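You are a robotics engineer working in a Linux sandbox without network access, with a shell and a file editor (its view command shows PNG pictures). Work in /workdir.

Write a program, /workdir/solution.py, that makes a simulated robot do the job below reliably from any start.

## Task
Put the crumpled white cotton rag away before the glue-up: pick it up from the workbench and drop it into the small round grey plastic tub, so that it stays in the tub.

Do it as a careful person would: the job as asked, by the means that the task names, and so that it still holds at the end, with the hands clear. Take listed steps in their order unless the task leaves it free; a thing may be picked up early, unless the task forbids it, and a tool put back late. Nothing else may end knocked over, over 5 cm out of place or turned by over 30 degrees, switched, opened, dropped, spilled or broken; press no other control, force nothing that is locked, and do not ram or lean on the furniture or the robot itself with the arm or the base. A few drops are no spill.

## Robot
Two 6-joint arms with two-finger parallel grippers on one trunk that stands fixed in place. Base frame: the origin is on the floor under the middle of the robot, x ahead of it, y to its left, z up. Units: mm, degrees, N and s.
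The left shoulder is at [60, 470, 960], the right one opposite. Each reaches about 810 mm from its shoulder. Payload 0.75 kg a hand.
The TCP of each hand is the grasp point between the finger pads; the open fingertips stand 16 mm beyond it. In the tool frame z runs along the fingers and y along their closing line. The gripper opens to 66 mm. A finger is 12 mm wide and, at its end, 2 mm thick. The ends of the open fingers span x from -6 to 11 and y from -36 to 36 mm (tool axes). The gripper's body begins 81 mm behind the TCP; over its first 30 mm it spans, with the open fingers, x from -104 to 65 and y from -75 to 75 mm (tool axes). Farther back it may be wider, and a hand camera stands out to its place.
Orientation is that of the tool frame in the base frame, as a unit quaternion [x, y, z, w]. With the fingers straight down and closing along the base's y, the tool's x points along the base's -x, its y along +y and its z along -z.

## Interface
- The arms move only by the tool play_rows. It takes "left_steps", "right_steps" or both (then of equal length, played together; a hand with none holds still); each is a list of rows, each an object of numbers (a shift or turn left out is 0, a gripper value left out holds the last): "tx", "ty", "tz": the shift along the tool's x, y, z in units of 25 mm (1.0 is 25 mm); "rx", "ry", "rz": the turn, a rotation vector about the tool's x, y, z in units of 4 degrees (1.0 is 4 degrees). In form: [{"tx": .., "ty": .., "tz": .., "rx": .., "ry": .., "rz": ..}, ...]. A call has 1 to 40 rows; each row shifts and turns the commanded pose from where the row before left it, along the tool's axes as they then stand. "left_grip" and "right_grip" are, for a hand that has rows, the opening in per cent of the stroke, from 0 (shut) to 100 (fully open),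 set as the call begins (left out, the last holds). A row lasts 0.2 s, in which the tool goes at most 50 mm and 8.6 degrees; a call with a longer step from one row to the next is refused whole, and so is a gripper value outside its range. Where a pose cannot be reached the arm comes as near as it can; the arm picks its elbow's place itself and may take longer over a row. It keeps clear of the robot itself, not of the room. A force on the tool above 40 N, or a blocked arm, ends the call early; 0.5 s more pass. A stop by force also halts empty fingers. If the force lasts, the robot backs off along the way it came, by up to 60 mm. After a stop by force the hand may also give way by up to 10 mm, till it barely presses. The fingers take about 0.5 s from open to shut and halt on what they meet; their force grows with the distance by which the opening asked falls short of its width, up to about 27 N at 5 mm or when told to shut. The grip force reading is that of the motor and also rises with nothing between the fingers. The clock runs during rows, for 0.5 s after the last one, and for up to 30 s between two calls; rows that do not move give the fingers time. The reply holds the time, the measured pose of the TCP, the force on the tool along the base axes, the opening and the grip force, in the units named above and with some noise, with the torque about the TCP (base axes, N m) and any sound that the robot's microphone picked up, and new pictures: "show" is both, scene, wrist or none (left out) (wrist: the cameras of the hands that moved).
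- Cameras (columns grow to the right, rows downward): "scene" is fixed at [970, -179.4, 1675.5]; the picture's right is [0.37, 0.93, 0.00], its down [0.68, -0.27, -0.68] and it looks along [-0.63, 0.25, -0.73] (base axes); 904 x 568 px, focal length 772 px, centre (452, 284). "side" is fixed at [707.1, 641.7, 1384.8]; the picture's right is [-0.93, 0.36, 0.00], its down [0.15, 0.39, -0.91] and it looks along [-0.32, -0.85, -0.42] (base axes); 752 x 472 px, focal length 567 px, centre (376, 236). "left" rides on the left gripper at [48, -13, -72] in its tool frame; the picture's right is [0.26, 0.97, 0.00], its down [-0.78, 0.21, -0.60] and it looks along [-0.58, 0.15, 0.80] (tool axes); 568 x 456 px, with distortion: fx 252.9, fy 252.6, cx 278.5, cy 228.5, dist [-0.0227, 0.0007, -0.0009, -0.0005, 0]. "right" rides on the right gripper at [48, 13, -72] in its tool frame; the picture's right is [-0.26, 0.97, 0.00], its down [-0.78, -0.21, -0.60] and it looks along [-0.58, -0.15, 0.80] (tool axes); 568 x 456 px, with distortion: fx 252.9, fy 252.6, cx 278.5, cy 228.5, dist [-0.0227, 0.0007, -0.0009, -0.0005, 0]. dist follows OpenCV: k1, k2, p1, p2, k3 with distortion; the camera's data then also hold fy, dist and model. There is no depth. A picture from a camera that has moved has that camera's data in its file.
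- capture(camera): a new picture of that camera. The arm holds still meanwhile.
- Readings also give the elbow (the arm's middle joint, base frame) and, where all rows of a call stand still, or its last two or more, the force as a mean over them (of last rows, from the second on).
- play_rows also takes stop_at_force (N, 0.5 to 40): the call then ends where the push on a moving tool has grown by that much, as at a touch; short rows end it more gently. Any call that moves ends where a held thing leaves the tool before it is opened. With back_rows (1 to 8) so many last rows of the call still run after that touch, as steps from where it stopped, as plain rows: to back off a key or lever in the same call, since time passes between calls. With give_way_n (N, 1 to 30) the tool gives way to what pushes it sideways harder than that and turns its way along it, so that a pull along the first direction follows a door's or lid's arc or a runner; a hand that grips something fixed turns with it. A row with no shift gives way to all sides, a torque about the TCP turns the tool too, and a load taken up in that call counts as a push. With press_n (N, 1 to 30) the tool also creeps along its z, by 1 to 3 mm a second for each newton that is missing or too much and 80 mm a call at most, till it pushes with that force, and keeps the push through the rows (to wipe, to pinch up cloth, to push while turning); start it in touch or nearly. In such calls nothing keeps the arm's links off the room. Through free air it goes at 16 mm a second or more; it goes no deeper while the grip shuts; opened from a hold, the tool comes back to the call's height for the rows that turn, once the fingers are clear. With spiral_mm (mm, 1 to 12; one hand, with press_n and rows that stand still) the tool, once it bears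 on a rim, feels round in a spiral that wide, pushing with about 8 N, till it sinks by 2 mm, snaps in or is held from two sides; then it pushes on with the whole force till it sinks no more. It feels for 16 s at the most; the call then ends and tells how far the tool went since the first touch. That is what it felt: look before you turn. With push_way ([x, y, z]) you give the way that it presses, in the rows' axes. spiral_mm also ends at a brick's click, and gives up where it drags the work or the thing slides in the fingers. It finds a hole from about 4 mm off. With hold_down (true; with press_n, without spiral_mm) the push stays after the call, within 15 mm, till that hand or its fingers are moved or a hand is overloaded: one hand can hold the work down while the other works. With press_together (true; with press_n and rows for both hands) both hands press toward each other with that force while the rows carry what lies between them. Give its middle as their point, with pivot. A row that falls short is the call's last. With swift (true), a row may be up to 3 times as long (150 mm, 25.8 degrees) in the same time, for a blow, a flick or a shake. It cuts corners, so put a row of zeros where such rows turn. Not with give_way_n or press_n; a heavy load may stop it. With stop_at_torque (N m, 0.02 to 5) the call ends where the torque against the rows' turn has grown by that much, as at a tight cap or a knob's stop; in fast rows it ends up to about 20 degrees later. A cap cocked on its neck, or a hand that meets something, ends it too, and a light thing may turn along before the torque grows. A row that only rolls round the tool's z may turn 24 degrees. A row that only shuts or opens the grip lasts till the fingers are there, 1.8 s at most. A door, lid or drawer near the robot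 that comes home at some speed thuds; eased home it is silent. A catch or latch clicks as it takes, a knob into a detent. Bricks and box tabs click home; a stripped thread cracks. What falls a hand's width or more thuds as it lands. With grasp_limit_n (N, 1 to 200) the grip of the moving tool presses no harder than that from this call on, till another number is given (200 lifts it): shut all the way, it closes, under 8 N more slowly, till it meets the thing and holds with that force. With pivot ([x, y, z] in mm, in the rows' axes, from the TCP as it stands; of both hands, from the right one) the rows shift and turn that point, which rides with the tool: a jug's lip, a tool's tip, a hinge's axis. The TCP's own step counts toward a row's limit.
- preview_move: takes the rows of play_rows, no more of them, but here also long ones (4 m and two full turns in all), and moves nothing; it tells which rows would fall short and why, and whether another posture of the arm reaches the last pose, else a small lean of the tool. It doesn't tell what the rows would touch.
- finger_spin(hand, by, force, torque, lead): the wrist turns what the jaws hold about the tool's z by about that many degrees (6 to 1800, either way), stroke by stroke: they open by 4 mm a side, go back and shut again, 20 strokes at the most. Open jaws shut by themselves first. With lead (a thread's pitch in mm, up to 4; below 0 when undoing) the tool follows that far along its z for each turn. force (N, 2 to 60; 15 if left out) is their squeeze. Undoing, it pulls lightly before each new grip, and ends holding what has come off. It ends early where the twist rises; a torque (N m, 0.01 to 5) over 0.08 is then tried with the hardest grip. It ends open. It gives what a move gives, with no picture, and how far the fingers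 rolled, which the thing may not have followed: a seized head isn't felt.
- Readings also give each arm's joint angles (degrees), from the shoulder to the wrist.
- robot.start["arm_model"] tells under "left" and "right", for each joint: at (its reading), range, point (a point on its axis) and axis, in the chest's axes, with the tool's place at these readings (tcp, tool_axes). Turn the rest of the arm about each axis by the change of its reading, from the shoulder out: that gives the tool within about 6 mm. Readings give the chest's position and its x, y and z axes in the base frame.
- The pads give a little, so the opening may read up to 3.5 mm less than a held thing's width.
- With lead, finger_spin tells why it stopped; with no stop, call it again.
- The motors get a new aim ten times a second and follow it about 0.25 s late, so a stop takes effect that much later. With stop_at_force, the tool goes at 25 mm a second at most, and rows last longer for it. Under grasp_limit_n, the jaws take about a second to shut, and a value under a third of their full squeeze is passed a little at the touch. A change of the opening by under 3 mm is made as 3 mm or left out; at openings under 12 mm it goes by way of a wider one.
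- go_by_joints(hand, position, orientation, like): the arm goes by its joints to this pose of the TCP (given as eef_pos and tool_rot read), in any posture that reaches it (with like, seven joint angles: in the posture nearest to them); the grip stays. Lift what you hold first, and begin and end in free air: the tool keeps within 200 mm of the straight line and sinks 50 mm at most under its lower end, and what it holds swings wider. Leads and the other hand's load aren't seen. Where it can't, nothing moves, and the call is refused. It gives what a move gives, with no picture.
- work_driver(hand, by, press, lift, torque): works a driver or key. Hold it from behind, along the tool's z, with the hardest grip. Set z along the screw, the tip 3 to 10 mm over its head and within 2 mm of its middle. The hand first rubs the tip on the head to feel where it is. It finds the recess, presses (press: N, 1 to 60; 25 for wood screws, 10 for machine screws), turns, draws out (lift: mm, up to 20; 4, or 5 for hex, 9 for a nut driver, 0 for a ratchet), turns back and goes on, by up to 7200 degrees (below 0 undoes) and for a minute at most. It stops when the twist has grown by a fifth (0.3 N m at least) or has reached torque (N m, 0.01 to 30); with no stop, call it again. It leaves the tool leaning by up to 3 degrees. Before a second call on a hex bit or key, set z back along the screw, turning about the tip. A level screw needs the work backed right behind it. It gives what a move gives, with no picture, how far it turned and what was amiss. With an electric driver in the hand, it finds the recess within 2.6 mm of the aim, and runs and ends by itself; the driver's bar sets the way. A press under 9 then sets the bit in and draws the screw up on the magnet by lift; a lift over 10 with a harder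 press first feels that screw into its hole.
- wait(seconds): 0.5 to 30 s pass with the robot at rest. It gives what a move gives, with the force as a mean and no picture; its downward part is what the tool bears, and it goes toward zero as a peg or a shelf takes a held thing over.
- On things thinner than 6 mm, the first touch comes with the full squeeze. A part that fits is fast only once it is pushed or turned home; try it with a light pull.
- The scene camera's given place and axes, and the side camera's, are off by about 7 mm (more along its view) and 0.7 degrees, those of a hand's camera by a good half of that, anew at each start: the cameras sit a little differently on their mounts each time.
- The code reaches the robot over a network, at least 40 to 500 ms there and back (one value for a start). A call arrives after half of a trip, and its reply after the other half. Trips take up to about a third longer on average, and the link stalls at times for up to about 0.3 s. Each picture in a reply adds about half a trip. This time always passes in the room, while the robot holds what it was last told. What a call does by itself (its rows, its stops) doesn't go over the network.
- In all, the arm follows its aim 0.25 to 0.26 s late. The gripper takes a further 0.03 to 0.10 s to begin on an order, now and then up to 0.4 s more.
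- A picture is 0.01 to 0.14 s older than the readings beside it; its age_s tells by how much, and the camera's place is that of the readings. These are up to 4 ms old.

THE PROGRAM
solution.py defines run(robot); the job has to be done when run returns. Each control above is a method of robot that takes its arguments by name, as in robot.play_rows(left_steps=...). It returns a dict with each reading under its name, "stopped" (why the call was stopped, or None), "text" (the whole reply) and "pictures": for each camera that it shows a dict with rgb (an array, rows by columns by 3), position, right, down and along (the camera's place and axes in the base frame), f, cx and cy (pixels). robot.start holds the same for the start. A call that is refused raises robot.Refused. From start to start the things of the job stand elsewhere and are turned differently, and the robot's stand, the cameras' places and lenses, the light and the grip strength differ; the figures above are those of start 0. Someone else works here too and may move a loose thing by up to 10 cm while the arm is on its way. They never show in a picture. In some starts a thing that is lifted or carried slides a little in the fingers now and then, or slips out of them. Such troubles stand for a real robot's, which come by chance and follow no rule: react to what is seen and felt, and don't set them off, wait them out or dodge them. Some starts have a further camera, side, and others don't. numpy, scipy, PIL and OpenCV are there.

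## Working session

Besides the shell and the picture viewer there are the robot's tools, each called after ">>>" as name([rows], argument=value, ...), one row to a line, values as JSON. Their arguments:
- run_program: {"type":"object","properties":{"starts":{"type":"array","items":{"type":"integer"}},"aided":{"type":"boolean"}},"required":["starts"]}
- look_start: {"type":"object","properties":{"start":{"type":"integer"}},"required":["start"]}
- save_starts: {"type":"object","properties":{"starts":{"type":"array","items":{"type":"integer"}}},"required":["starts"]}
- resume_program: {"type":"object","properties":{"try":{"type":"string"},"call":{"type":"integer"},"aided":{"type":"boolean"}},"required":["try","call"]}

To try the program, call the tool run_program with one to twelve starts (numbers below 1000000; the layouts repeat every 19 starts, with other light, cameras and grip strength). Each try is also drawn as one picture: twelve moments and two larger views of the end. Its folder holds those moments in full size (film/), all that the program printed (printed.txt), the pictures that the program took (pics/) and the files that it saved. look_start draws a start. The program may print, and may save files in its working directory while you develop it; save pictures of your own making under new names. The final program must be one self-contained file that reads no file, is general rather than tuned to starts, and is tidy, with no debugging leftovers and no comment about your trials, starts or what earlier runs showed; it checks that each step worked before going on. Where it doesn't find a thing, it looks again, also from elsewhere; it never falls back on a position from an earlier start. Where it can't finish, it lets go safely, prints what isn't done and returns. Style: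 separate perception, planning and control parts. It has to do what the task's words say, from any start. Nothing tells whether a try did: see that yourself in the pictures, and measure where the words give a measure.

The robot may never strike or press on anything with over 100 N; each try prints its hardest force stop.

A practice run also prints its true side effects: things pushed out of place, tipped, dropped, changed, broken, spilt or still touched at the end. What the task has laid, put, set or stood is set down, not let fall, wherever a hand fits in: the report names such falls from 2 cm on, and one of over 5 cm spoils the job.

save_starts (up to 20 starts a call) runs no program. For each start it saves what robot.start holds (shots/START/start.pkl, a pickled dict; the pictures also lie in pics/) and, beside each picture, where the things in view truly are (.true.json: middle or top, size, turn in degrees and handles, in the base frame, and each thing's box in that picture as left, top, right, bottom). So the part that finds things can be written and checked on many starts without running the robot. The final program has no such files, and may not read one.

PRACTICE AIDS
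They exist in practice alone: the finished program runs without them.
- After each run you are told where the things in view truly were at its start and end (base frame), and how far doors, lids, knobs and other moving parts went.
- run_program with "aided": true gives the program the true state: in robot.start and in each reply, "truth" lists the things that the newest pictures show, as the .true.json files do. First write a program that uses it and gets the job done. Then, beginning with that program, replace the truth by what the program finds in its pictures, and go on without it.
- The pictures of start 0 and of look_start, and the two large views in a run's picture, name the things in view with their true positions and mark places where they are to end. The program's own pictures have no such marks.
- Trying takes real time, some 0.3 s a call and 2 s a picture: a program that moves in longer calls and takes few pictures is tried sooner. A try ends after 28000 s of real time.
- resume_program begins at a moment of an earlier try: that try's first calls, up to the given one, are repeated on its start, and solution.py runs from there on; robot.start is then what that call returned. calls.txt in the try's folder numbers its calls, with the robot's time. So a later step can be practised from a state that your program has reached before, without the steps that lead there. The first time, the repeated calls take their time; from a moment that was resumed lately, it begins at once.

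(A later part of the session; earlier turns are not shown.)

```bash
cd /workdir; cat src/10_head.py src/30_planning.py
```

```text
"""Put the crumpled white rag from the workbench into the round grey tub.

Perception finds the tub by its rim and the rag by its colour against the wood.
Planning chooses the hand, the pinch and the hand's way into the tub.
Control moves the arms, checks each step and carries on from what it then sees.

Units are mm and degrees; places are in the base frame.
"""
import itertools
import math
from dataclasses import astuple, dataclass, replace

import cv2
import numpy as np
from scipy import ndimage
from scipy.optimize import least_squares
from scipy.spatial.transform import Rotation

HANDS = ("left", "right")
UP = np.array([0.0, 0.0, 1.0])

BENCH_Z = 900.0
TUB_HEIGHT = 65.0
TUB_OUTER = 56.5
TUB_INNER = 53.5
TUB_WALL = (TUB_INNER + TUB_OUTER) / 2
RIM_Z = BENCH_Z + TUB_HEIGHT
RAG_Z = BENCH_Z + 15.0
WORK_MIDDLE = np.array([610.0, 0.0, BENCH_Z])
WORK_HALF_SIZE = (300.0, 560.0)


def at_height(point, z):
    return np.array([point[0], point[1], z], float)


def level_distance(a, b):
    return np.linalg.norm(np.asarray(a)[..., :2] - np.asarray(b)[..., :2], axis=-1)


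# ------------------------------------------------------------------ planning

SHOULDERS = {"left": np.array([60.0, 470.0, 960.0]), "right": np.array([60.0, -470.0, 960.0])}
FINGERS_DOWN = Rotation.from_euler("y", 180, degrees=True)
TCP_TO_WRIST = 200.0
TCP_TO_TIPS = 16.0
EASY_STRETCH = 575.0
FULL_STRETCH = 593.0
MAX_LEAN_ON_BENCH = 58
MAX_LEAN_IN_AIR = 70
MAX_ROLL = 165.0
STROKE = 66.0
CARRY_Z = 1150.0
CLEAR_Z = RIM_Z + 40.0
BENCH_PINCH_Z = BENCH_Z + 7.0
ARM_GAP = 170.0

# The hanging rag is about as wide as the tub. Brushing it along the rim on the way down folds its
# flaps in. The fingertips' places from the tub's middle: (outward, sideways, above the release).
WAY_IN = ((-28, 0, 80), (-28, 0, 30), (-23, 25, 20), (-18, -25, 12), (-8, 0, 5), (17, 0, 0))


@dataclass(frozen=True)
class Pose:
    """A place of the TCP. From straight down the fingers lean away from the shoulder and
    sideways to that; roll turns the hand about them."""
    position: np.ndarray
    lean: float = 0.0
    side_lean: float = 0.0
    roll: float = 0.0


def hand_points():
    """Points all through the room that the open hand takes up, in tool axes."""
    # Along the hand: z, the least and the most x, and half the width in y.
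    sections = np.array([(-200, -104, 65, 75), (-81, -104, 65, 75), (-80, -25, 40, 75),
                         (-45, -22, 40, 52), (16, -6, 11, 36)], float)
    points = []
    for z in [*np.arange(16, -81, -8.0), *np.arange(-81, -200, -15.0)]:
        low, high, half = (np.interp(z, sections[:, 0], sections[:, k]) for k in (1, 2, 3))
        across = [np.linspace(a, b, 2 + int((b - a) / 12)) for a, b in ((low, high), (-half, half))]
        points += itertools.product(*across, [z])
    return np.array(points)


HAND = hand_points()


def release_z(lean):
    """The lowest height of the TCP at which the fingers' undersides stay above the rim."""
    return RIM_Z + max(15, 16 + 40 * np.sin(np.radians(lean)) - 43 * np.cos(np.radians(lean)))


def wall_clearance(points, tub):
    """The least distance from the points to the tub's wall."""
    beside = np.abs(level_distance(points, tub) - TUB_WALL)
    return np.hypot(beside, np.maximum(points[:, 2] - RIM_Z, 0)).min()


class Planner:
    """Poses and paths for one arm."""

    def __init__(self, hand):
        self.shoulder = SHOULDERS[hand]
        self.stretch_given_up = 0.0

    def bearing(self, point):
        dx, dy = (point - self.shoulder)[:2]
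        return np.degrees(np.arctan2(dy, dx))

    def facing(self, point):
        return Rotation.from_euler("z", self.bearing(point), degrees=True)

    def beside(self, point, outward, sideways, z):
        """A place at height z, shifted from the point away from the shoulder and across that."""
        return at_height(point + self.facing(point).apply([outward, sideways, 0]), z)

    def rotation(self, pose):
        tilt, roll = Rotation.from_rotvec([[pose.side_lean, -pose.lean, 0], [0, 0, pose.roll]], degrees=True)
        return self.facing(pose.position) * tilt * FINGERS_DOWN * roll

    def pose_from(self, position, rotation):
        local = self.facing(position).inv() * rotation
        x, y, z = local.apply([0, 0, 1])
        lean, side_lean = np.degrees(np.arctan2(np.hypot(x, y), -z)) * np.array([x, y]) / (np.hypot(x, y) + 1e-12)
        pose = Pose(position, lean, side_lean)
        return replace(pose, roll=(self.rotation(pose).inv() * rotation).as_rotvec(degrees=True)[2])

    def reaches(self, pose, max_lean=MAX_LEAN_IN_AIR):
        """Near full stretch the joints' friction reads as a large force, so the arm
        stretches that far only when the hand can't lean much more."""
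        x, y, z = pose.position - self.shoulder
        tilt = math.hypot(pose.lean, pose.side_lean)
        back = TCP_TO_WRIST * math.sin(math.radians(tilt)) / (tilt + 1e-9)
        stretch = math.hypot(math.hypot(x, y) - back * pose.lean, back * pose.side_lean,
                             z + TCP_TO_WRIST * math.cos(math.radians(tilt)))
        allowed = EASY_STRETCH + (FULL_STRETCH - EASY_STRETCH) * max(1 - (max_lean - tilt) / 15, 0)
        return stretch <= allowed - self.stretch_given_up

    def leaning(self, pose):
        """The pose, leant as much farther as it takes to reach it; None if that is too much."""
        leans = [pose.lean, *range(int(pose.lean) + 1, MAX_LEAN_IN_AIR + 1)]
        return next(filter(self.reaches, (replace(pose, lean=lean) for lean in leans)), None)

    def path(self, start, goals, step):
        """Poses a row apart, on arcs about the shoulder, so that they all stay within reach."""
        def polar(pose):
            radius = level_distance(pose.position, self.shoulder)
            return np.array([radius, pose.position[2], self.bearing(pose.position), *astuple(pose)[1:]])

        poses = []
        for goal in goals:
            first, last = polar(start), polar(goal)
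            length = np.linalg.norm(goal.position - start.position)
            rows = int(max(length / step, np.abs(last - first)[2:].sum() / 8)) + 1
            for radius, z, bearing, *angles in np.linspace(first, last, rows + 1)[1:]:
                way = np.array([np.cos(np.radians(bearing)), np.sin(np.radians(bearing)), 0])
                poses.append(Pose(at_height(self.shoulder + radius * way, z), *angles))
            start = goal
        return poses

    def lookout(self, point):
        """Well above and short of the point, with a wide view of it."""
        radius = level_distance(point, self.shoulder)
        return self.leaning(Pose(self.beside(point, np.clip(radius - 230, 250, 600) - radius, 0, 1130)))

    def pointing_at(self, point, height, least_lean, roll=0.0):
        """The fingers point at the point from that much higher up."""
        poses = (Pose(self.beside(point, -height * np.tan(np.radians(lean)), 0, point[2] + height), lean, 0.0, roll)
                 for lean in range(least_lean, 80))
        return next(filter(self.reaches, poses), None)

    def raised(self, pose, z=CARRY_Z):
        """The pose at height z, drawn in towards the shoulder if it can't be reached there."""
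        radius = level_distance(pose.position, self.shoulder)
        least = np.clip(radius - 690, 0, 60) * np.clip((z - pose.position[2]) / 150, 0, 1)
        nearer = (replace(pose, position=self.beside(pose.position, -inward, 0, z))
                  for inward in least + np.arange(0, 200, 5))
        return next(filter(None, map(self.leaning, nearer)), None)

    def way_up(self, pose):
        """Poses straight up until clear of the tub, and on to the carrying height; none if high enough."""
        heights = [z for z, below in ((CLEAR_Z, CLEAR_Z), (CARRY_Z, RIM_Z + 130)) if pose.position[2] < below]
        return [self.raised(pose, z) for z in heights]

    def aside(self):
        """Straight ahead of the shoulder, out of the other arm's way."""
        return Pose(at_height(self.shoulder + (280, 0, 0), CARRY_Z))

    def footprint(self, poses):
        """Points along the arm at these poses, as seen from above."""
        return np.vstack([np.linspace(self.shoulder, pose.position, 20) for pose in poses])

    def way_into(self, tub):
        """Poses from high over the tub down to the release; None if the tub is too far."""
        for lean in range(32, MAX_LEAN_IN_AIR + 1):
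            tips = TCP_TO_TIPS * np.sin(np.radians(lean))
            way = [Pose(self.beside(tub, outward - tips, sideways, release_z(lean) + up), lean)
                   for outward, sideways, up in WAY_IN]
            if all(map(self.reaches, way)):
                return [self.raised(way[0]), *way]
        return None

    def clears(self, pinch, tub, margin):
        """Does the open hand keep clear of the bench and the tub, on its way down to the pinch?"""
        points = self.rotation(pinch).apply(HAND) + pinch.position
        # The bench stops the fingertips, and with them the hand, above a pose that lies too deep.
        points[:, 2] += max(BENCH_Z - points[HAND[:, 2] > 0, 2].min(), 0)
        if points[HAND[:, 2] < -30, 2].min() < BENCH_Z + 3 or wall_clearance(points, tub) < margin:
            return False
        above = self.raised(pinch, CLEAR_Z)
        return above is not None and all(wall_clearance(self.rotation(pose).apply(HAND) + pose.position, tub) >= margin
                                         for pose in self.path(pinch, [above], 25))

    def pinch(self, spots, jaw_cost, tub, margin):
        """The cheapest pinch at one of the (cost, place) spots that is in reach and clear, and its cost.
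        jaw_cost rates the line along which the fingers close."""
        options = []
        for tilt, swing in itertools.product(range(1, MAX_LEAN_ON_BENCH + 1, 3), range(-60, 61, 15)):
            lean, side_lean = tilt * math.cos(math.radians(swing)), tilt * math.sin(math.radians(swing))
            poses = [(cost, Pose(place, lean, side_lean)) for cost, place in spots]
            poses = [(cost, pose) for cost, pose in poses if self.reaches(pose, MAX_LEAN_ON_BENCH)]
            if poses:
                x, y, _ = self.rotation(poses[0][1]).as_matrix().T
                for roll in np.arange(-MAX_ROLL, MAX_ROLL + 1, 15):
                    jaws = y * math.cos(math.radians(roll)) - x * math.sin(math.radians(roll))
                    effort = 0.3 * tilt + 0.4 * abs(swing) + 0.1 * abs(roll) + jaw_cost(jaws)
                    options += [(cost + effort, pose, roll) for cost, pose in poses if effort < np.inf]
        for cost, pose, roll in sorted(options, key=lambda option: option[0]):
            if self.clears(replace(pose, roll=roll), tub, margin):
                return replace(pose, roll=roll), cost
        return None, np.inf

    def pinch_on_bench(self, rag):
        """A pinch as near to the middle of the rag as may be, with both fingertips on the bench."""
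        middle = self.beside(rag.centre, 2, 0, BENCH_PINCH_Z)
        places = [middle + (dx, dy, 0) for dx in range(-60, 61, 15) for dy in range(-60, 61, 15)]
        spots = [(level_distance(place, middle), place) for place in places
                 if np.sum(level_distance(rag.cells, place) < 12) * CELL ** 2 > 160]
        return self.pinch(spots, lambda jaws: 0 if abs(jaws[2]) < 0.15 else np.inf, rag.tub, 12)

    def pinch_on_rim(self, tub, overhang, depth):
        """A pinch of the cloth just outside the rim, and so much lower than that.
        The fingers close along the rim, so as not to take the wall."""
        def jaw_cost(jaws):
            across, slope = abs(jaws @ overhang), abs(jaws[2])
            return 60 * across + 40 * slope if across < 0.3 and slope < 0.65 else np.inf

        spots = [(2 * gap + 2 * height, at_height(tub + (TUB_OUTER + gap) * overhang, RIM_Z + height - depth))
                 for gap in np.arange(5, 21 + depth / 2, 5) for height in (-6, 0, 6, 12, 18)]
        return self.pinch(spots, jaw_cost, tub, 1.5)

    def tuck(self, pinch, tub, overhang):
        """Poses that draw a pinched flap in over the rim, and lower it into the tub."""
        places = at_height(tub, CLEAR_Z + 10), at_height(tub - 15 * overhang, release_z(pinch.lean) + 5)
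        return [self.leaning(replace(pinch, position=place)) for place in places]
```

```bash
cd /workdir; cat src/40_control.py
```

```text
# ------------------------------------------------------------------- control

ROWS_PER_CALL = 40
MAX_ROUNDS = 18
MAX_RIM_TRIES = 4
MAX_TUB_PUSH = 28.0
CLEAR_RAG_SCORE = 0.68
RELEASE_OPENING = 42.0
LOOKOUT_POINTS = {"left": ((680, 150), (520, -60), (520, 330)), "right": ((520, -60), (680, 100), (620, -280))}


class Setback(Exception):
    """A step didn't work; the job goes on from what is then seen."""


class Hopeless(Exception):
    """The job can't be finished."""


class Camera:
    """A camera, and the shift, if known, that brings its places into line with the working hand's."""

    def __init__(self, robot, name):
        self.robot = robot
        self.name = name
        self.correction = None

    def view(self):
        return View(self.name, self.robot.capture(camera=self.name)["pictures"][self.name])

    def corrected(self, place):
        return place if self.correction is None else place + self.correction

    def align(self, tub):
        rim = find_tub(self.view(), tub)
        self.correction = tub - rim.centre if rim and level_distance(rim.centre, tub) < 70 else None


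class Arm:
    """Moves one arm, and keeps track of the pose that it was last told."""

    def __init__(self, robot, name):
        self.robot = robot
        self.name = name
        self.plan = Planner(name)
        self.camera = Camera(robot, name)
        self.mate = None
        self.read(robot.start)
        self.pose = self.home = self.measured
        self.opening = STROKE
        self.empty_pinches = 0

    def read(self, reply):
        position = np.array(reply[f"{self.name}_eef_pos"], float)
        self.measured = self.plan.pose_from(position, Rotation.from_quat(reply[f"{self.name}_tool_rot"]))
        self.width = reply[f"{self.name}_width"]

    @property
    def holds(self):
        return self.opening == 0 and self.width > 0.7

    def play(self, poses):
        """Play a row for each pose."""
        rows = []
        for before, after in zip([self.pose, *poses], poses):
            to_tool = self.plan.rotation(before).inv()
            shift = to_tool.apply(after.position - before.position) / 25
            turn = (to_tool * self.plan.rotation(after)).as_rotvec(degrees=True) / 4
            rows.append(dict(zip(("tx", "ty", "tz", "rx", "ry", "rz"), map(float, [*shift, *turn]))))
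        order = {f"{self.name}_steps": rows, f"{self.name}_grip": 100 * self.opening / STROKE}
        try:
            reply = self.robot.play_rows(**order)
        except self.robot.Refused as refusal:
            raise Setback(f"a move of the {self.name} arm was refused: {refusal}") from refusal
        self.read(reply)
        self.pose = poses[-1]
        if reply["stopped"]:
            self.take_stop(reply)
        if level_distance(self.measured.position, self.pose.position) > 30:
            self.pose = self.measured
            raise Setback(f"the {self.name} arm is off its path")

    def take_stop(self, reply):
        """A stop makes the measured pose the commanded one, for each arm that it concerns."""
        self.pose = self.measured
        if "other arm" in reply["stopped"]:
            self.mate.read(reply)
            self.mate.pose = self.mate.measured
        elif "force" in reply["stopped"]:
            self.plan.stretch_given_up = min(self.plan.stretch_given_up + 5, 15)
        raise Setback(reply["stopped"])

    def move(self, *goals, step=25.0, right_of_way=True):
        """Go through the goals; the other arm is sent aside first if it is in the way."""
        if None in goals:
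            raise Setback(f"a pose is out of the {self.name} arm's reach")
        path = self.plan.path(self.pose, goals, step)
        if path and right_of_way:
            theirs = self.mate.plan.footprint([self.mate.pose])
            if level_distance(self.plan.footprint(path)[:, None], theirs).min() < ARM_GAP:
                self.mate.move(*self.mate.plan.way_up(self.mate.pose), self.mate.plan.aside(), right_of_way=False)
        for first in range(0, len(path), ROWS_PER_CALL):
            self.camera.correction = None
            self.play(path[first:first + ROWS_PER_CALL])

    def grip(self, opening):
        self.opening = opening
        self.play([self.pose] * 2)

    def rise(self):
        self.move(*self.plan.way_up(self.pose), step=16.0)

    def travel(self, pose):
        """Go to a pose by way of the carrying height."""
        self.rise()
        self.move(pose and self.plan.raised(pose), pose)

    def stand_by(self, tub):
        """Wait well back from the tub, with it in view."""
        lookout = self.plan.lookout(tub)
        if np.linalg.norm(lookout.position - self.pose.position) > 25 or self.pose.roll or self.pose.side_lean:
            self.rise()
            self.move(lookout)

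    def pinch(self, pose):
        """From over the rag: come down on it, take it and draw it up a little."""
        above = self.plan.raised(pose, CLEAR_Z)
        if pose.side_lean or pose.roll or level_distance(pose.position, self.pose.position) > 150:
            self.rise()
            self.move(self.plan.raised(pose))
        self.move(above, step=15.0)
        self.move(pose, step=10.0)
        if self.measured.position[2] > pose.position[2] + 12:
            # The fingertips bear on something; they close more freely with less push.
            self.move(replace(pose, position=at_height(pose.position, self.measured.position[2] - 9)))
        self.grip(0.0)
        self.move(above, step=12.0)
        self.empty_pinches = 0 if self.holds else self.empty_pinches + 1
        if not self.holds:
            raise Setback("the fingers came up empty")

    def carry(self, *goals, step=25.0):
        self.move(*goals, step=step)
        if not self.holds:
            raise Setback("the rag slipped out")

    def let_go(self):
        """Open part way, so as to stay clear of the tub's wall, and rise."""
        self.grip(RELEASE_OPENING)
        if self.width < RELEASE_OPENING / 2:
            self.grip(RELEASE_OPENING + 4)
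        self.rise()
        self.grip(STROKE)

    def lay_down(self, place):
        pose = self.plan.leaning(Pose(at_height(place, BENCH_Z + 40)))
        self.rise()
        self.carry(pose and self.plan.raised(pose))
        self.carry(pose, step=12.0)
        self.let_go()


class Job:
    """Does the steps in turn, and after each setback goes on from how things then stand."""

    def __init__(self, robot):
        self.arms = left, right = [Arm(robot, name) for name in HANDS]
        left.mate, right.mate = right, left
        self.fixed_cameras = [Camera(robot, name) for name in ("scene", "side") if name in robot.start["pictures"]]
        self.cameras = {camera.name: camera for camera in [*self.fixed_cameras, left.camera, right.camera]}
        self.tub = None
        self.contents = Contents()
        self.aimed_with = None
        self.picked_at = None
        self.false_rags = []
        self.failed_searches = 0
        self.tub_at_rim_tries = []

    def holder(self):
        return next((arm for arm in self.arms if arm.holds), None)

    def nearest_arm(self, place):
        return min(self.arms, key=lambda arm: level_distance(place, arm.plan.shoulder))

    def views_from_everywhere(self):
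        """Pictures from the cameras as they stand, and then from the free hands' lookouts."""
        free = [arm for arm in self.arms if not arm.holds]
        for camera in self.fixed_cameras + [arm.camera for arm in free]:
            yield camera.view()
        for arm in free:
            for point in LOOKOUT_POINTS[arm.name]:
                arm.rise()
                arm.move(arm.plan.lookout(at_height(point, BENCH_Z)))
                yield arm.camera.view()
            arm.move(arm.plan.aside())
        for camera in self.fixed_cameras:
            yield camera.view()

    def search_tub(self):
        for view in self.views_from_everywhere():
            rim = find_tub(view)
            if rim:
                self.tub = at_height(self.cameras[view.name].corrected(rim.centre), RIM_Z)
                return
        raise Hopeless("the tub was not found")

    def search_rag(self):
        found = []
        for view in self.views_from_everywhere():
            found += [rag for rag in find_rags(view, self.tub)
                      if all(level_distance(rag.centre, place) > 50 for place in self.false_rags)]
            if any(rag.score > CLEAR_RAG_SCORE for rag in found):
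                break
        if found:
            return max(found, key=lambda rag: rag.score)
        self.false_rags.clear()
        self.failed_searches += 1
        raise (Setback if self.failed_searches < 2 else Hopeless)("the rag was not found")

    def rag_in_plain_sight(self):
        return any(rag.score > CLEAR_RAG_SCORE for camera in self.fixed_cameras
                   for rag in find_rags(camera.view(), self.tub))

    def follow_tub(self):
        """Update the tub's place from the first camera that sees it; how far it has moved, or None."""
        aligned = [self.cameras[name] for name in ("scene", *HANDS, "side")
                   if name in self.cameras and self.cameras[name].correction is not None]
        for camera in aligned or self.fixed_cameras:
            rim = find_tub(camera.view(), self.tub)
            if rim:
                tub = at_height(camera.corrected(rim.centre), RIM_Z)
                shift = level_distance(tub, self.tub)
                if shift > 8:
                    self.tub = tub
                return shift
        return None

    def close_look_at_tub(self, arm, height, least_lean, roll=0.0):
        """Centre the hand's camera on the tub; its picture, and the rim in it."""
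        arm.mate.stand_by(self.tub)
        self.aimed_with = None
        for _ in range(3):
            arm.travel(arm.plan.pointing_at(self.tub, height, least_lean, roll))
            view = arm.camera.view()
            rim = find_tub(view, self.tub)
            if rim is None:
                break
            shift = level_distance(rim.centre, self.tub)
            self.tub = at_height(rim.centre, RIM_Z)
            if shift < 22:
                return view, rim
        arm.stand_by(self.tub)
        self.search_tub()
        raise Setback("the tub was not where the hand looked")

    def aim(self, arm):
        """Find the tub with the hand that is to go into it, and set the other cameras right by that."""
        self.close_look_at_tub(arm, 80, 42)
        for camera in [*self.fixed_cameras, arm.mate.camera]:
            camera.align(self.tub)
        self.aimed_with = arm

    def inspect(self):
        self.follow_tub()
        arm = self.nearest_arm(self.tub)
        roll = MAX_ROLL if arm.name == "right" else -MAX_ROLL
        self.contents = look_into(*self.close_look_at_tub(arm, 165, 14, roll))

    def choose_arm(self, rag):
        """The arm with the easiest pinch; if it can be, one that also reaches the tub."""
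        def cost(arm):
            way = arm.plan.way_into(self.tub)
            return arm.plan.pinch_on_bench(rag)[1] + (0.3 * way[-1].lean if way else 100)

        costs = [cost(arm) for arm in self.arms]
        return self.arms[np.argmin(costs)] if np.isfinite(min(costs)) else self.nearest_arm(rag.centre)

    def close_look_at_rag(self, arm, sighting):
        """The rag as the hand's camera sees it from near by; a weak sighting needs a clear close look."""
        place = sighted = self.cameras[sighting.camera].corrected(sighting.centre)
        for height in (90, 120, 90, 160):
            arm.travel(arm.plan.pointing_at(place, height, 40))
            self.follow_tub()
            rags = [rag for rag in find_rags(arm.camera.view(), self.tub, place)
                    if level_distance(rag.centre, sighted) < 140 and rag.score + sighting.score > 1.05]
            if rags:
                rag = max(rags, key=lambda rag: rag.score - level_distance(rag.centre, place) / 250)
                if level_distance(rag.centre, place) < 35:
                    return rag
                place = rag.centre
        self.false_rags.append(sighting.centre)
        raise Setback("the rag was not where the hand looked")

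    def pick_from_bench(self, sighting):
        arm = self.choose_arm(sighting)
        if self.aimed_with is not arm and arm.plan.way_into(self.tub):
            self.aim(arm)
        arm.mate.stand_by(self.tub)
        pose, _ = arm.plan.pinch_on_bench(self.close_look_at_rag(arm, sighting))
        if pose is None:
            raise Setback("the fingers can't get at the rag")
        self.picked_at = pose.position
        arm.pinch(replace(pose, position=pose.position - min(4 * arm.empty_pinches, 12) * UP))

    def may_work_at_rim(self):
        """Each try at the rim can nudge the light tub, which has to stay in its place."""
        places = self.tub_at_rim_tries
        return not places or (len(places) < MAX_RIM_TRIES and level_distance(places[0], self.tub) < MAX_TUB_PUSH)

    def pick_from_rim(self):
        """Take a rag that lies over the rim; if most of it is inside, just tuck the rest in."""
        self.tub_at_rim_tries.append(self.tub)
        overhang = self.contents.overhang
        depth = min(sum(arm.empty_pinches for arm in self.arms), 2) * (10 if self.contents.filled else 22)
        arm = min(self.arms, key=lambda arm: arm.plan.pinch_on_rim(self.tub, overhang, depth)[1])
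        self.aim(arm)
        pose, _ = arm.plan.pinch_on_rim(self.tub, overhang, depth)
        if pose is None:
            raise Setback("the fingers can't get at the rag")
        arm.travel(arm.plan.raised(pose))
        arm.pinch(pose)
        if self.contents.filled:
            arm.carry(*arm.plan.tuck(pose, self.tub, overhang), step=10.0)
            arm.let_go()

    def put_in_tub(self, arm):
        helper = arm.mate
        arm.rise()
        for _ in range(5):
            helper.stand_by(self.tub)
            if helper.camera.correction is None:
                helper.camera.align(self.tub)
            way = arm.plan.way_into(self.tub)
            if way is None:
                return self.pass_on(arm)
            arm.carry(way[0])
            shift = self.follow_tub()
            if shift is None:
                arm.carry(arm.plan.lookout(self.tub))
                self.search_tub()
            elif shift <= 8:
                arm.carry(way[1], step=15.0)
                arm.carry(*way[2:], step=8.0)
                return arm.let_go()
        raise Setback("the tub didn't stay in its place")

    def pass_on(self, arm):
        """Lay the rag down where the other hand, which reaches the tub, can take it."""
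        places = np.vstack([free_places(camera.view(), 80) for camera in self.fixed_cameras])
        reach = np.maximum(*(level_distance(places, each.plan.shoulder) for each in self.arms))
        fit = (level_distance(places, self.tub) > 190) & (reach < 740)
        if arm.mate.plan.way_into(self.tub) is None or not fit.any():
            raise Hopeless("the tub is out of reach")
        arm.lay_down(places[fit][reach[fit].argmin()])

    def next_step(self):
        """Do what comes next; True when there is nothing more to do."""
        if self.holder():
            self.put_in_tub(self.holder())
            return False
        for arm in self.arms:
            arm.rise()
            if arm.opening != STROKE:
                arm.grip(STROKE)
        if self.tub is None:
            self.search_tub()
        if self.picked_at is not None:
            self.inspect()
            if self.contents.overhang is not None and self.may_work_at_rim():
                self.pick_from_rim()
                return False
            if self.contents.filled:
                return True
            for arm in self.arms:
                arm.stand_by(self.tub)
            if self.contents.has_cloth and not self.rag_in_plain_sight():
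                return True
        self.pick_from_bench(self.search_rag())
        return False

    def work(self):
        for _ in range(MAX_ROUNDS):
            try:
                if self.next_step():
                    return
            except Setback as setback:
                print(f"Setback: {setback}.")
        raise Hopeless("there were too many setbacks")

    def withdraw(self):
        """Lay down a rag that is still held, and take the hands back to where they began."""
        for arm in self.arms:
            for _ in range(3):
                try:
                    if arm.holds:
                        arm.lay_down(self.picked_at)
                    arm.rise()
                    arm.opening = STROKE
                    arm.move(arm.home)
                    break
                except Setback as setback:
                    print(f"Setback: {setback}.")


def run(robot):
    job = Job(robot)
    try:
        job.work()
        if job.contents.overhang is None:
            report = "The rag lies in the tub."
        else:
            report = "Not quite done: part of the rag still lies over the tub's rim."
    except Hopeless as reason:
        report = f"Not done: the rag is not known to be in the tub, as {reason}."
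    job.withdraw()
    print(report)
```

```bash
cd /workdir; cat src/20_perception.py src/21_rag.py src/22_contents.py
```

```text
# ---------------------------------------------------------------- perception

RIM_ANGLES = np.linspace(0, 2 * np.pi, 72, endpoint=False)
RIM_SPOKES = np.column_stack([np.cos(RIM_ANGLES), np.sin(RIM_ANGLES), 0 * RIM_ANGLES])
CELL = 2.0


class View:
    """One picture with the camera that took it."""

    def __init__(self, name, picture):
        self.name = name
        self.on_hand = name in HANDS
        red, green, self.blue = cv2.split(cv2.GaussianBlur(np.asarray(picture["rgb"], np.float32), (0, 0), 0.7) + 2)
        self.brightest = np.maximum(red, green)
        self.log_grey = np.log((red + green + self.blue) / 3)
        self.warmth = np.log((red + green) / (2 * self.blue))
        self.woodiness = self.log_grey + self.warmth
        self.position = np.asarray(picture["position"], float)
        self.axes = np.array([picture["right"], picture["down"], picture["along"]], float)
        self.focal = np.array([picture["f"], picture.get("fy", picture["f"])])
        self.centre = np.array([picture["cx"], picture["cy"]])
        self.dist = picture.get("dist", np.zeros(5))

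    def project(self, points):
        """Pixels of the points; far outside the picture for those not ahead of the camera."""
        local = (points - self.position) @ self.axes.T
        ahead = local[..., 2] > 0.35 * np.linalg.norm(local, axis=-1)
        depth = np.where(ahead, local[..., 2], np.inf)
        x, y = local[..., 0] / depth, local[..., 1] / depth
        k1, k2, p1, p2, k3 = self.dist
        r2 = x * x + y * y
        gain = 1 + r2 * (k1 + r2 * (k2 + r2 * k3))
        bent = np.stack([x * gain + 2 * p1 * x * y + p2 * (r2 + 2 * x * x),
                         y * gain + p1 * (r2 + 2 * y * y) + 2 * p2 * x * y], axis=-1)
        return np.where(ahead[..., None], bent * self.focal + self.centre, -1000.0)

    def sample(self, image, points):
        """Image values at a 2-D array of points, NaN where the picture doesn't show them."""
        pixels = self.project(points).astype(np.float32)
        return cv2.remap(image, pixels[..., 0], pixels[..., 1], cv2.INTER_LINEAR,
                         borderMode=cv2.BORDER_CONSTANT, borderValue=(np.nan,) * 4)

    def to_level(self, points, z):
        """Where the lines of sight through the points meet the height z."""
        rays = points - self.position
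        return self.position + rays * ((z - self.position[2]) / rays[..., 2:])


def level_grid(middle, half_size, z):
    """Points of a level rectangle, one for each cell of a top view."""
    xs, ys = (middle[k] + np.arange(-half_size[k], half_size[k] + 1, CELL) for k in (0, 1))
    x, y = np.meshgrid(xs, ys, indexing="ij")
    return np.stack([x, y, np.full_like(x, z)], axis=-1)


def disc(radius):
    size = 2 * int(round(radius / CELL)) + 1
    return cv2.getStructuringElement(cv2.MORPH_ELLIPSE, (size, size))


def morph(mask, operation, radius):
    return cv2.morphologyEx(mask.astype(np.uint8), operation, disc(radius)) > 0


@dataclass
class Rim:
    """The tub's rim as one camera sees it."""
    centre: np.ndarray
    tilt: np.ndarray
    seen: np.ndarray = None

    def points(self, radii):
        """Points in the rim's plane: a row for each spoke, a column for each radius."""
        spokes = Rotation.from_rotvec([*self.tilt, 0], degrees=True).apply(RIM_SPOKES)
        return self.centre + spokes[:, None, :] * np.asarray(radii)[..., None]


def ring_candidates(view, middle, half_size, z):
    """Middles of tub-sized rings at height z that are darker inside; the best first."""
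    grid = level_grid(middle, np.add(half_size, TUB_OUTER + 4), z)
    top = cv2.GaussianBlur(view.sample(view.woodiness, grid), (0, 0), 0.8)
    gx, gy = (np.nan_to_num(g) for g in np.gradient(top))
    reach = int((TUB_OUTER + 4) / CELL)
    rows, cols = np.subtract(top.shape, 2 * reach)
    score = np.zeros((rows, cols), np.float32)
    for c, s, _ in RIM_SPOKES[::2]:
        edge = np.tanh(np.maximum(gx * c + gy * s - 1.5 * np.abs(gy * c - gx * s), 0) / 0.05)
        shifts = [np.rint(reach + np.array([c, s]) * r / CELL).astype(int) for r in (TUB_INNER, TUB_OUTER)]
        score += np.maximum(*(edge[i:i + rows, j:j + cols] for i, j in shifts)) / len(RIM_SPOKES[::2])
    peaks = np.argwhere((score == ndimage.maximum_filter(score, 15)) & (score > 0.3))
    return [grid[i + reach, j + reach] for i, j in sorted(peaks, key=lambda peak: -score[tuple(peak)])]


def rim_edges(view, rim, span):
    """The sharp outward brightening near the rim on each spoke: its radius, the expected one, and
    how clear it is, from 0 to 1. The soft shading of the tub's inner wall doesn't count."""
    faces_camera = RIM_SPOKES @ (view.position - rim.centre) > TUB_OUTER + 10
    expected = np.where(faces_camera, TUB_INNER, TUB_OUTER)
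    offsets = np.arange(-16, 16.01, 0.25)
    profile = np.exp(view.sample(view.woodiness, rim.points(expected[:, None] + offsets)) / 2)
    fine, coarse = (ndimage.gaussian_filter1d(profile, sigma, axis=1, order=1) for sigma in (3, 10))
    sharp = np.nan_to_num(np.minimum(fine, 2 * (fine - coarse)) / profile) * 4
    peaks = (sharp == ndimage.maximum_filter1d(sharp, 7, axis=1)) & (sharp > 0.006) & (np.abs(offsets) < span)
    clear = np.sqrt(np.clip(sharp / 0.04, 0, 1)) * peaks
    nearest = (clear * np.exp(-(offsets / span) ** 2)).argmax(axis=1)
    return expected + offsets[nearest], expected, clear.max(axis=1)


def fit_rim(view, centre):
    """Fit the rim to the picture's edges; a hand's camera is trusted less in height and tilt."""
    slack = np.array([8.0, 1.5, 1.5] if view.on_hand else [0.5, 0.1, 0.1])
    rim = Rim(np.array(centre, float), np.zeros(2))
    for span in (8, 6, 4, 4):
        radii, expected, clear = rim_edges(view, rim, span)
        found = clear > 0
        rays = rim.points(radii[:, None])[found, 0] - view.position

        def misfit(p):
            normal = Rotation.from_rotvec([p[3], p[4], 0], degrees=True).apply(UP)
            hits = view.position + rays * ((p[:3] - view.position) @ normal / (rays @ normal))[:, None]
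            gap = np.linalg.norm(hits - p[:3], axis=1) - expected[found]
            return np.concatenate([gap / np.hypot(gap, span / 3) * 2, (p[2:] - [RIM_Z, 0, 0]) / slack])

        fitted = least_squares(misfit, [*rim.centre, *rim.tilt]).x
        rim = Rim(fitted[:3], fitted[3:])
    rim.seen = rim_edges(view, rim, 3.5)[2]
    return rim


def tub_likeness(view, rim):
    """A tub has a clear rim at the right height, is grey but not black, and has wood behind it."""
    colours = Colours(view, rim.points(np.r_[15, 30, 45, np.arange(TUB_OUTER + 5, TUB_OUTER + 90, 6)]))
    if not colours.shown[:, :3].any() or not 0.08 < np.nanmedian(colours.whiteness[:, :3]) < 2:
        return 0.0
    behind = RIM_SPOKES @ (view.position - rim.centre) < TUB_OUTER + 10
    on_wood = np.mean(colours.tone[behind, 3] > -0.12)
    return rim.seen.mean() * (0.8 + 0.2 * on_wood) - ((rim.centre[2] - RIM_Z) / 90) ** 2


def find_tub(view, near=None):
    """The tub's rim, near the given place or else anywhere on the bench; or None."""
    middle, half_size, least = (WORK_MIDDLE, WORK_HALF_SIZE, 0.55) if near is None else (near, (130, 130), 0.5)
    heights, count = ((-20, -10, 0, 10, 20), 2) if view.on_hand else ((0,), 6)
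    rims = [fit_rim(view, centre) for height in heights
            for centre in ring_candidates(view, middle, half_size, RIM_Z + height)[:count]]
    best = max(rims, key=lambda rim: tub_likeness(view, rim), default=None)
    return best if best and tub_likeness(view, best) > least else None


class Colours:
    """A 2-D array of points on and over the bench, sorted by their colour in a picture."""

    def __init__(self, view, points):
        # Shade makes the wood warmer; with the brightness added in, all of it has one tone.
        tone = view.sample(view.warmth + 0.28 * view.log_grey, points)
        glare = view.sample(view.brightest, points) > 253
        self.shown = np.isfinite(tone)
        lit = self.shown & ~glare
        bench = lit & (tone > (np.percentile(tone[lit], 90) - 0.12 if lit.any() else 0))
        blue = view.sample(view.blue, points)
        self.tone = tone - (np.median(tone[bench]) if bench.any() else np.nan)
        self.whiteness = blue / (np.median(blue[bench]) if bench.any() else np.nan)
        self.wood = (self.tone > -0.07) | glare
        self.pale = (self.tone < -0.09) & ~glare
        self.dark = self.tone < -0.40


@dataclass
class Rag:
    """The cells of the bench that the rag covers, and the tub's place, as one camera sees them."""
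    camera: str
    cells: np.ndarray
    tub: np.ndarray
    score: float

    @property
    def centre(self):
        return self.cells.mean(axis=0)


def behind_tub(view, tub, grid):
    """Which points of a level grid the tub hides from the camera."""
    hidden = np.zeros(grid.shape[:2], bool)
    for z in np.linspace(tub[2] - TUB_HEIGHT, tub[2], 8):
        hidden |= level_distance(view.to_level(grid, z), tub) < TUB_OUTER + 5
    return hidden


def rag_likeness(colours, blob):
    """From 0 to 1: is the blob rag-sized, set in wood and whiter than that wood?"""
    border = morph(blob, cv2.MORPH_DILATE, 12) & ~morph(blob, cv2.MORPH_DILATE, 6) & colours.shown
    wood = border & colours.wood
    area = blob.sum() * CELL ** 2
    if area < 1000 or wood.sum() < 10:
        return 0.0
    whiteness = np.nanpercentile(colours.whiteness[blob], 90)
    contrast = whiteness / np.median(colours.whiteness[wood])
    return (min(area / 6000, 1, (17000 / area) ** 2)
            * min(wood.sum() / border.sum() / 0.85, 1)
            * min(whiteness / 0.9, 1) ** 2 * min(contrast, 1) ** 2
            * np.interp(np.nanmedian(colours.tone[blob]), [-0.4, -0.25], [0.2, 1]))


def find_rags(view, tub, near=None):
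    """What might be the rag, near the given place or else anywhere outside the tub; the best first."""
    rim = find_tub(view, tub)
    tub = rim.centre if rim else tub
    grid = level_grid(*((WORK_MIDDLE, WORK_HALF_SIZE) if near is None else (near, (200, 200))), RAG_Z)
    colours = Colours(view, grid)
    dark = morph(morph(colours.dark, cv2.MORPH_OPEN, 5), cv2.MORPH_DILATE, 4)
    cloth = morph(colours.pale & ~dark & ~behind_tub(view, tub, grid), cv2.MORPH_OPEN, 4)
    cloth = ndimage.binary_fill_holes(morph(cloth, cv2.MORPH_CLOSE, 6))
    labels, count = ndimage.label(morph(cloth, cv2.MORPH_OPEN, 8))
    blobs = [labels == label for label in range(1, count + 1)]
    rags = [Rag(view.name, grid[blob], tub, rag_likeness(colours, blob)) for blob in blobs]
    return sorted((rag for rag in rags if rag.score > 0.25), key=lambda rag: -rag.score)


def free_places(view, radius):
    """Places on the bench with bare wood all round them."""
    grid = level_grid(WORK_MIDDLE, WORK_HALF_SIZE, BENCH_Z)
    colours = Colours(view, grid)
    bare = morph(colours.wood & (colours.whiteness > 0.6), cv2.MORPH_CLOSE, 2)
    room = ndimage.distance_transform_edt(np.pad(bare, 1))[1:-1, 1:-1] * CELL
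    return grid[::10, ::10][room[::10, ::10] > radius]


@dataclass
class Contents:
    """The share of the tub's mouth that shows sharp folds, and the way from its middle to cloth across the rim."""
    folds: float = 0.0
    overhang: np.ndarray | None = None

    @property
    def filled(self):
        return self.folds > 0.16

    @property
    def has_cloth(self):
        return self.folds > 0.06


def covered_spokes(view, rim):
    """Where cloth lies across the rim: the picture gets no woodier from inside to outside, and either
    the rim's thin line is missing or both sides are white."""
    inside, outside = rim.points(TUB_INNER - np.arange(2, 8)), rim.points(TUB_OUTER + np.arange(4, 10))
    warmer, brighter = ((view.sample(image, outside) - view.sample(image, inside)).mean(axis=1)
                        for image in (view.warmth, view.log_grey))

    profile = view.sample(view.woodiness, rim.points(np.arange(TUB_INNER - 10, TUB_OUTER + 10.1, 0.5)))
    fine, coarse = (ndimage.gaussian_filter1d(profile, sigma, axis=1, order=1) for sigma in (1.5, 5))
    line = np.abs(ndimage.median_filter(np.nan_to_num(fine - coarse), (5, 1), mode="wrap")[:, 14:-14]).max(axis=1)

    within, beyond = np.arange(TUB_INNER - 15, TUB_INNER - 2, 2), np.arange(TUB_OUTER + 4, TUB_OUTER + 80, 2)
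    colours = Colours(view, rim.points(np.r_[within, beyond]))
    edge = slice(len(within), len(within) + 3)
    white = (colours.whiteness[:, :len(within)].mean(axis=1) > 0.7) & (colours.tone[:, edge].mean(axis=1) < -0.07)
    not_a_finger = colours.whiteness[:, edge].mean(axis=1) > 0.4
    return (warmer < 0.06) & (brighter < 0.5) & not_a_finger & ((line < 0.01) | white)


def look_into(view, rim):
    """Judge a picture taken from above the tub."""
    mouth = level_grid(rim.centre, (TUB_INNER, TUB_INNER), rim.centre[2])
    slope = np.hypot(*np.gradient(cv2.GaussianBlur(view.sample(view.log_grey, mouth), (0, 0), 0.7)))
    folds = np.mean(slope[level_distance(mouth, rim.centre) < TUB_INNER - 9] > 0.15)
    covered = ndimage.uniform_filter1d(covered_spokes(view, rim).astype(float), 7, mode="wrap")
    if covered.max() < 0.7:
        return Contents(folds)
    return Contents(folds, RIM_SPOKES[ndimage.gaussian_filter1d(covered, 3, mode="wrap").argmax()])
```

```bash
cd /workdir; cat dev/harness.py dev/inj_faults.py dev/sumry.py dev/stats.py dev/t_in.py dev/v_run.py; ls runs
```

```text
# ---- DEV HARNESS
import pickle as _pk, traceback as _tb, sys as _sys, time as _time
_LOG=[]; _TR={}
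def _t(*a):
    with open('trace.txt','a') as f: print(*a,file=f,flush=True)
def _who():
    f=_sys._getframe(2); n=[]
    while f:
        if f.f_code.co_name not in ('run','_run','play','move','work','next_step','travel','view','<module>','carry','<listcomp>','<genexpr>','w') and 'self' in f.f_locals and type(f.f_locals['self']).__name__ in('Job','Arm'): n.append(f.f_code.co_name)
        f=f.f_back
    return '/'.join(n[::-1])
def _note(tag,rep):
    for t in rep.get('truth') or []: _TR[t['name']]=t
    _LOG.append((tag,{k:(v if k!='pictures' else {c:{a:b for a,b in p.items() if a!='rgb'} for c,p in v.items()}) for k,v in rep.items()},dict(_TR)))
def _truth():
    if 'cotton rag' not in _TR or 'duct end cap' not in _TR: return ''
    r=_TR['cotton rag']; t=_TR['duct end cap']['centre']
    return f"TRUE rag {r['centre']} top {r['top_z']} tub {t[:2]} corners {[(round(float(np.hypot(c[0]-t[0],c[1]-t[1]))),int(c[2])) for c in r['own_corners']]}"
class _Proxy:
    def __init__(s,r): s._r=r; s.start=r.start; s.Refused=r.Refused; _note('start',r.start); _t('start',_truth())
    def __getattr__(s,name):
        def w(**kw):
            who=_who(); rep=getattr(s._r,name)(**kw); _note(who,rep)
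            if name=='capture': _t('   cap',kw['camera'],who,_truth())
            else:
                h=kw.get('hand') or ('left' if 'left_steps' in kw else 'right'); a=[a for a in _JOB[0].arms if a.name==h][0]
                ex=[l for l in rep['text'].split('\n') if l and not l.startswith(('left_','right_','chest','time','left joints','right joints','stopped'))]
                f=_sys._getframe(1); c=f.f_locals['poses'][-1]; R=a.plan.rotation(c); st=np.linalg.norm(c.position-R.apply([0,0,200])-a.plan.shoulder)
                ex=[l for l in ex if not l.startswith('stops so far')]
                _t(h[0],len(kw[h+'_steps']),who,'t',rep['time'],'cmd',np.round(c.position),'err',np.round(np.array(rep[h+'_eef_pos'])-c.position),'ang',[round(float(x)) for x in (c.lean,c.side_lean,c.roll)],'st',round(st),'F',np.round(rep[h+'_wrist_force']),'w',rep[h+'_width'],rep['stopped'] or '',ex or '')
            return rep
        return w
_JOB=[None]
_init=Job.__init__
def _ji(self,robot): _JOB[0]=self; _init(self,robot)
Job.__init__=_ji
def _wrap(name,fmt):
    f=globals()[name]
    def g(*a,**k):
        r=f(*a,**k); _t('      ',name,a[0].name,'->',fmt(r) if r is not None else None); return r
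    globals()[name]=g
_wrap('find_tub',lambda r:f"{r.centre.round()} tilt {r.tilt.round(1)} seen {r.seen.mean():.2f}")
_wrap('find_rags',lambda rs:[f"{r.centre.round()} area {len(r.cells)*4} score {r.score:.2f}" for r in rs[:3]])
_wrap('look_into',str)
_si=Setback.__init__
def _sb(self,*a): _t('!! SETBACK',*a); Exception.__init__(self,*a)
Setback.__init__=_sb
_run=run
def run(robot):
    rng=np.random.default_rng(int(abs(robot.start['pictures']['scene']['position'][0])*10))
    if '_inject' in globals(): _inject(robot,rng)
    try: _run(_Proxy(robot))
    except Exception: _t(_tb.format_exc()); raise
    finally: _pk.dump(_LOG,open('log.pkl','wb'))
_FAULT={995.5:'drop_mid',1044.8:'drop_over',975.0:'empty',1033.2:'force',667.2:'relay',787.9:'noside',1069.2:'hopeless',376.2:'drop_near',636.3:'noside+drop_mid',656.2:'relay',818.5:'drop_rim',903.4:'drop_rim',934.2:'relay',1324.1:'drop_over',1058.9:'drop_rim',712.6:'drop_over',788.6:'drop_rim',987.1:'drop_near',917.3:'drop_over',669.5:'drop_rim'}
def _inject(robot,rng):
    x=robot.start['pictures']['scene']['position'][0]
    kind=_FAULT[min(_FAULT,key=lambda k:abs(k-x))]; _t('INJECT',kind)
    n=[0]; put=Job.put_in_tub
    def secret_drop(arm):
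        arm.robot._r.play_rows(**{arm.name+'_steps':[{}]*3,arm.name+'_grip':60})
        arm.robot._r.play_rows(**{arm.name+'_steps':[{}]*3,arm.name+'_grip':0})
    if 'noside' in kind: robot.start['pictures'].pop('side')
    if 'drop' in kind:
        def p(self,arm):
            n[0]+=1
            if n[0]==1:
                arm.rise(); way=arm.plan.way_into(self.tub); a=arm.pose.position; b=way[0].position; d=np.linalg.norm((a-b)[:2])
                back={'drop_mid':d*0.65,'drop_over':0,'drop_near':95,'drop_rim':45}[kind.split('+')[-1]]
                arm.move(arm.plan.leaning(replace(way[0],position=b+(a-b)*back/d)))
                secret_drop(arm)
            return put(self,arm)
        Job.put_in_tub=p
    if kind in('empty','force'):
        pinch=Arm.pinch
        def q(self,pose):
            n[0]+=1
            if n[0]==1: pose=self.plan.leaning(replace(pose,position=pose.position+(UP*70 if kind=='empty' else -UP*75)))
            return pinch(self,pose)
        Arm.pinch=q
    if kind=='relay':
        way=Planner.way_into
        Planner.way_into=lambda self,tub: None if self.shoulder[1]>0 else way(self,tub)
    if kind=='hopeless':
        def p(self,arm): arm.rise(); raise Hopeless('injected')
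        Job.put_in_tub=p
from common import *
import re
for d in sorted(sum([glob.glob('/workdir/runs/'+p) for p in sys.argv[1:]],[])):
    T=open(d+'/trace.txt').read().split('\n')
    ins=[l for l in T if 'inspect/follow_tub' in l and 'cap scene' in l]
    look=[re.sub(r'np\.|array|Contents|_','',l.split('->')[1]) for l in T if 'look_into' in l]
    F=max([np.linalg.norm([float(x) for x in re.search(r'F \[(.*?)\]',l).group(1).split()]) for l in T if ' F [' in l])
    def fmt(l):
        m=re.search(r'rag \[(.*?)\] top (\S+) tub \[(.*?)\] corners (.*)',l)
        if not m: return ''
        r=np.array(eval(m.group(1))); t=np.array(eval(m.group(3)))
        return f"tub {t.astype(int)} d {np.hypot(*(r[:2]-t)):.0f} z {r[2]:.0f} top {m.group(2)} {m.group(4)}"
    print(d.split('/')[-1],'F %.0f'%F,[l for l in T if l.startswith('INJ')],[l[11:70] for l in T if l.startswith('!!')])
    for a,b in zip(ins,look+['']*9): print('     ',fmt(a),b[:60])
from common import *
from scipy.spatial.transform import Rotation as R
S=np.array([60,470,960.]); I=lambda v:np.round(v).astype(int).tolist()
Q=lambda p:R.from_euler('z',-np.arctan2(*(np.array(p)-S)[1::-1]))
rows=[]
for d in sorted(sum([glob.glob('/workdir/runs/'+p) for p in sys.argv[1:]],[])):
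    L=pickle.load(open(d+'/log.pkl','rb'))
    try:
        o=next(i for i,x in enumerate(L) if x[0].endswith('put_in_tub/let_go/grip')); tub=np.array(L[o][2]['duct end cap']['centre']); rel=np.array(L[o][1]['left_eef_pos'])
        g=[i for i,x in enumerate(L[:o]) if x[0].endswith('pinch/grip')][-1]
        if 'bench' not in L[g][0]: continue
        r0=np.array(L[g][2]['cotton rag']['centre']); p=np.array(L[g][1]['left_eef_pos'])
        lean=np.degrees(np.arccos(-R.from_quat(L[o][1]['left_tool_rot']).apply([0,0,1])[2]))
        pl=np.degrees(np.arccos(-R.from_quat(L[g][1]['left_tool_rot']).apply([0,0,1])[2]))
        h=[i for i in range(o) if L[i][0].endswith('put_in_tub/follow_tub')][-1]; hp=next(np.array(L[i][1]['left_eef_pos']) for i in range(h,0,-1) if 'left_eef_pos' in L[i][1])
        t=L[h][2]['cotton rag']; e=next(x for x in L[o:] if x[0]=='inspect/follow_tub')[2]['cotton rag']
    except (StopIteration,IndexError): continue
    rows.append((round(lean),d.split('/')[-1].replace('_start',':'),'pinch',round(pl),I(Q(r0).apply(p-r0))[:2],'hang',I(Q(hp).apply(t['centre']-hp)),'rel',I(Q(tub).apply(rel-tub))[:2],round(rel[2]),'end',I(Q(tub).apply(e['centre']-tub))[:2],e['top_z'],max(I([np.hypot(*(c-tub)[:2]) for c in e['own_corners']]))))
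for r in sorted(rows): print(*r)
from common import *
exec(''.join(open(f).read() for f in sorted(glob.glob('/workdir/src/[12]*.py'))))
ims=[]
pats=[a for a in sys.argv[1:] if a[0]!='-']; N=int(([a for a in sys.argv[1:] if a[0]=='-'] or ['-5'])[0][1:])
for d in sorted(sum([glob.glob('/workdir/runs/'+p) for p in pats],[])):
    P=[x for x in runpics(d) if x[0].startswith('inspect/close') and 'duct end cap' in x[3]]
    for tag,c,p,tr,rep in P[-N:]:
        v=View(c,p); t=np.array(tr['duct end cap']['centre']); rim=find_tub(v,t)
        if rim is None: continue
        k=look_into(v,rim)
        im=cv2.resize(p['rgb'],None,fx=1.5,fy=1.5)
        uv=v.project(rim.points([TUB_OUTER+14]))*1.5+.25
        dots(im,uv[covered_spokes(v,rim),0],(255,0,0),2)
        q=(v.project(rim.centre)*1.5).astype(int); im=np.pad(im,((200,200),(200,200),(0,0)))[q[1]+50:q[1]+350,q[0]+50:q[0]+350]
        ims.append((d.split('start')[1]+' %.2f %s'%(k.folds,'OVER' if k.overhang is not None else ''),im))
save('a',mont(ims[:24],6,300))
from common import *
# v_run.py dir filter... : crops about the tub
ims=[]
d='/workdir/runs/'+sys.argv[1]
for tag,c,p,tr,rep in runpics(d):
    if not any(f in tag+':'+c for f in sys.argv[2:]): continue
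    im=p['rgb']
    if c in('scene','side') and 'duct end cap' in tr:
        q=proj(p,np.array(tr['duct end cap']['centre'])+[0,0,50]).astype(int); im=np.pad(im,((300,300),(300,300),(0,0)))[q[1]+300-152:q[1]+300+152,q[0]+300-190:q[0]+300+190]
    ims.append((os.path.basename(p['file'])[:-4]+' '+tag[-22:],cv2.resize(im,(568,456))))
save('a',mont(ims[:12],4,450))
002_start0
007_start19
008_start1
008_start16
008_start18
008_start21
008_start31
008_start6
009_start1
009_start16
009_start21
009_start31
009_start35
009_start36
009_start43
009_start47
010_start18
010_start2
010_start21
010_start25
010_start3
010_start31
010_start60
010_start71
011_start0
011_start18
011_start31
011_start6
012_start114
012_start115
012_start116
012_start117
012_start118
012_start119
013_start120
013_start121
013_start122
013_start123
013_start124
013_start125
013_start126
013_start127
013_start128
013_start129
013_start130
013_start131
014_start124
014_start133
014_start134
014_start135
014_start136
014_start137
014_start138
014_start142
015_start40
015_start41
015_start42
015_start44
015_start45
015_start46
015_start48
015_start49
015_start50
015_start51
015_start52
015_start53
016_start52
016_start56
017_start56
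018_start41
018_start43
018_start44
018_start45
018_start47
018_start51
018_start52
018_start54
018_start55
018_start56
018_start57
018_start58
```

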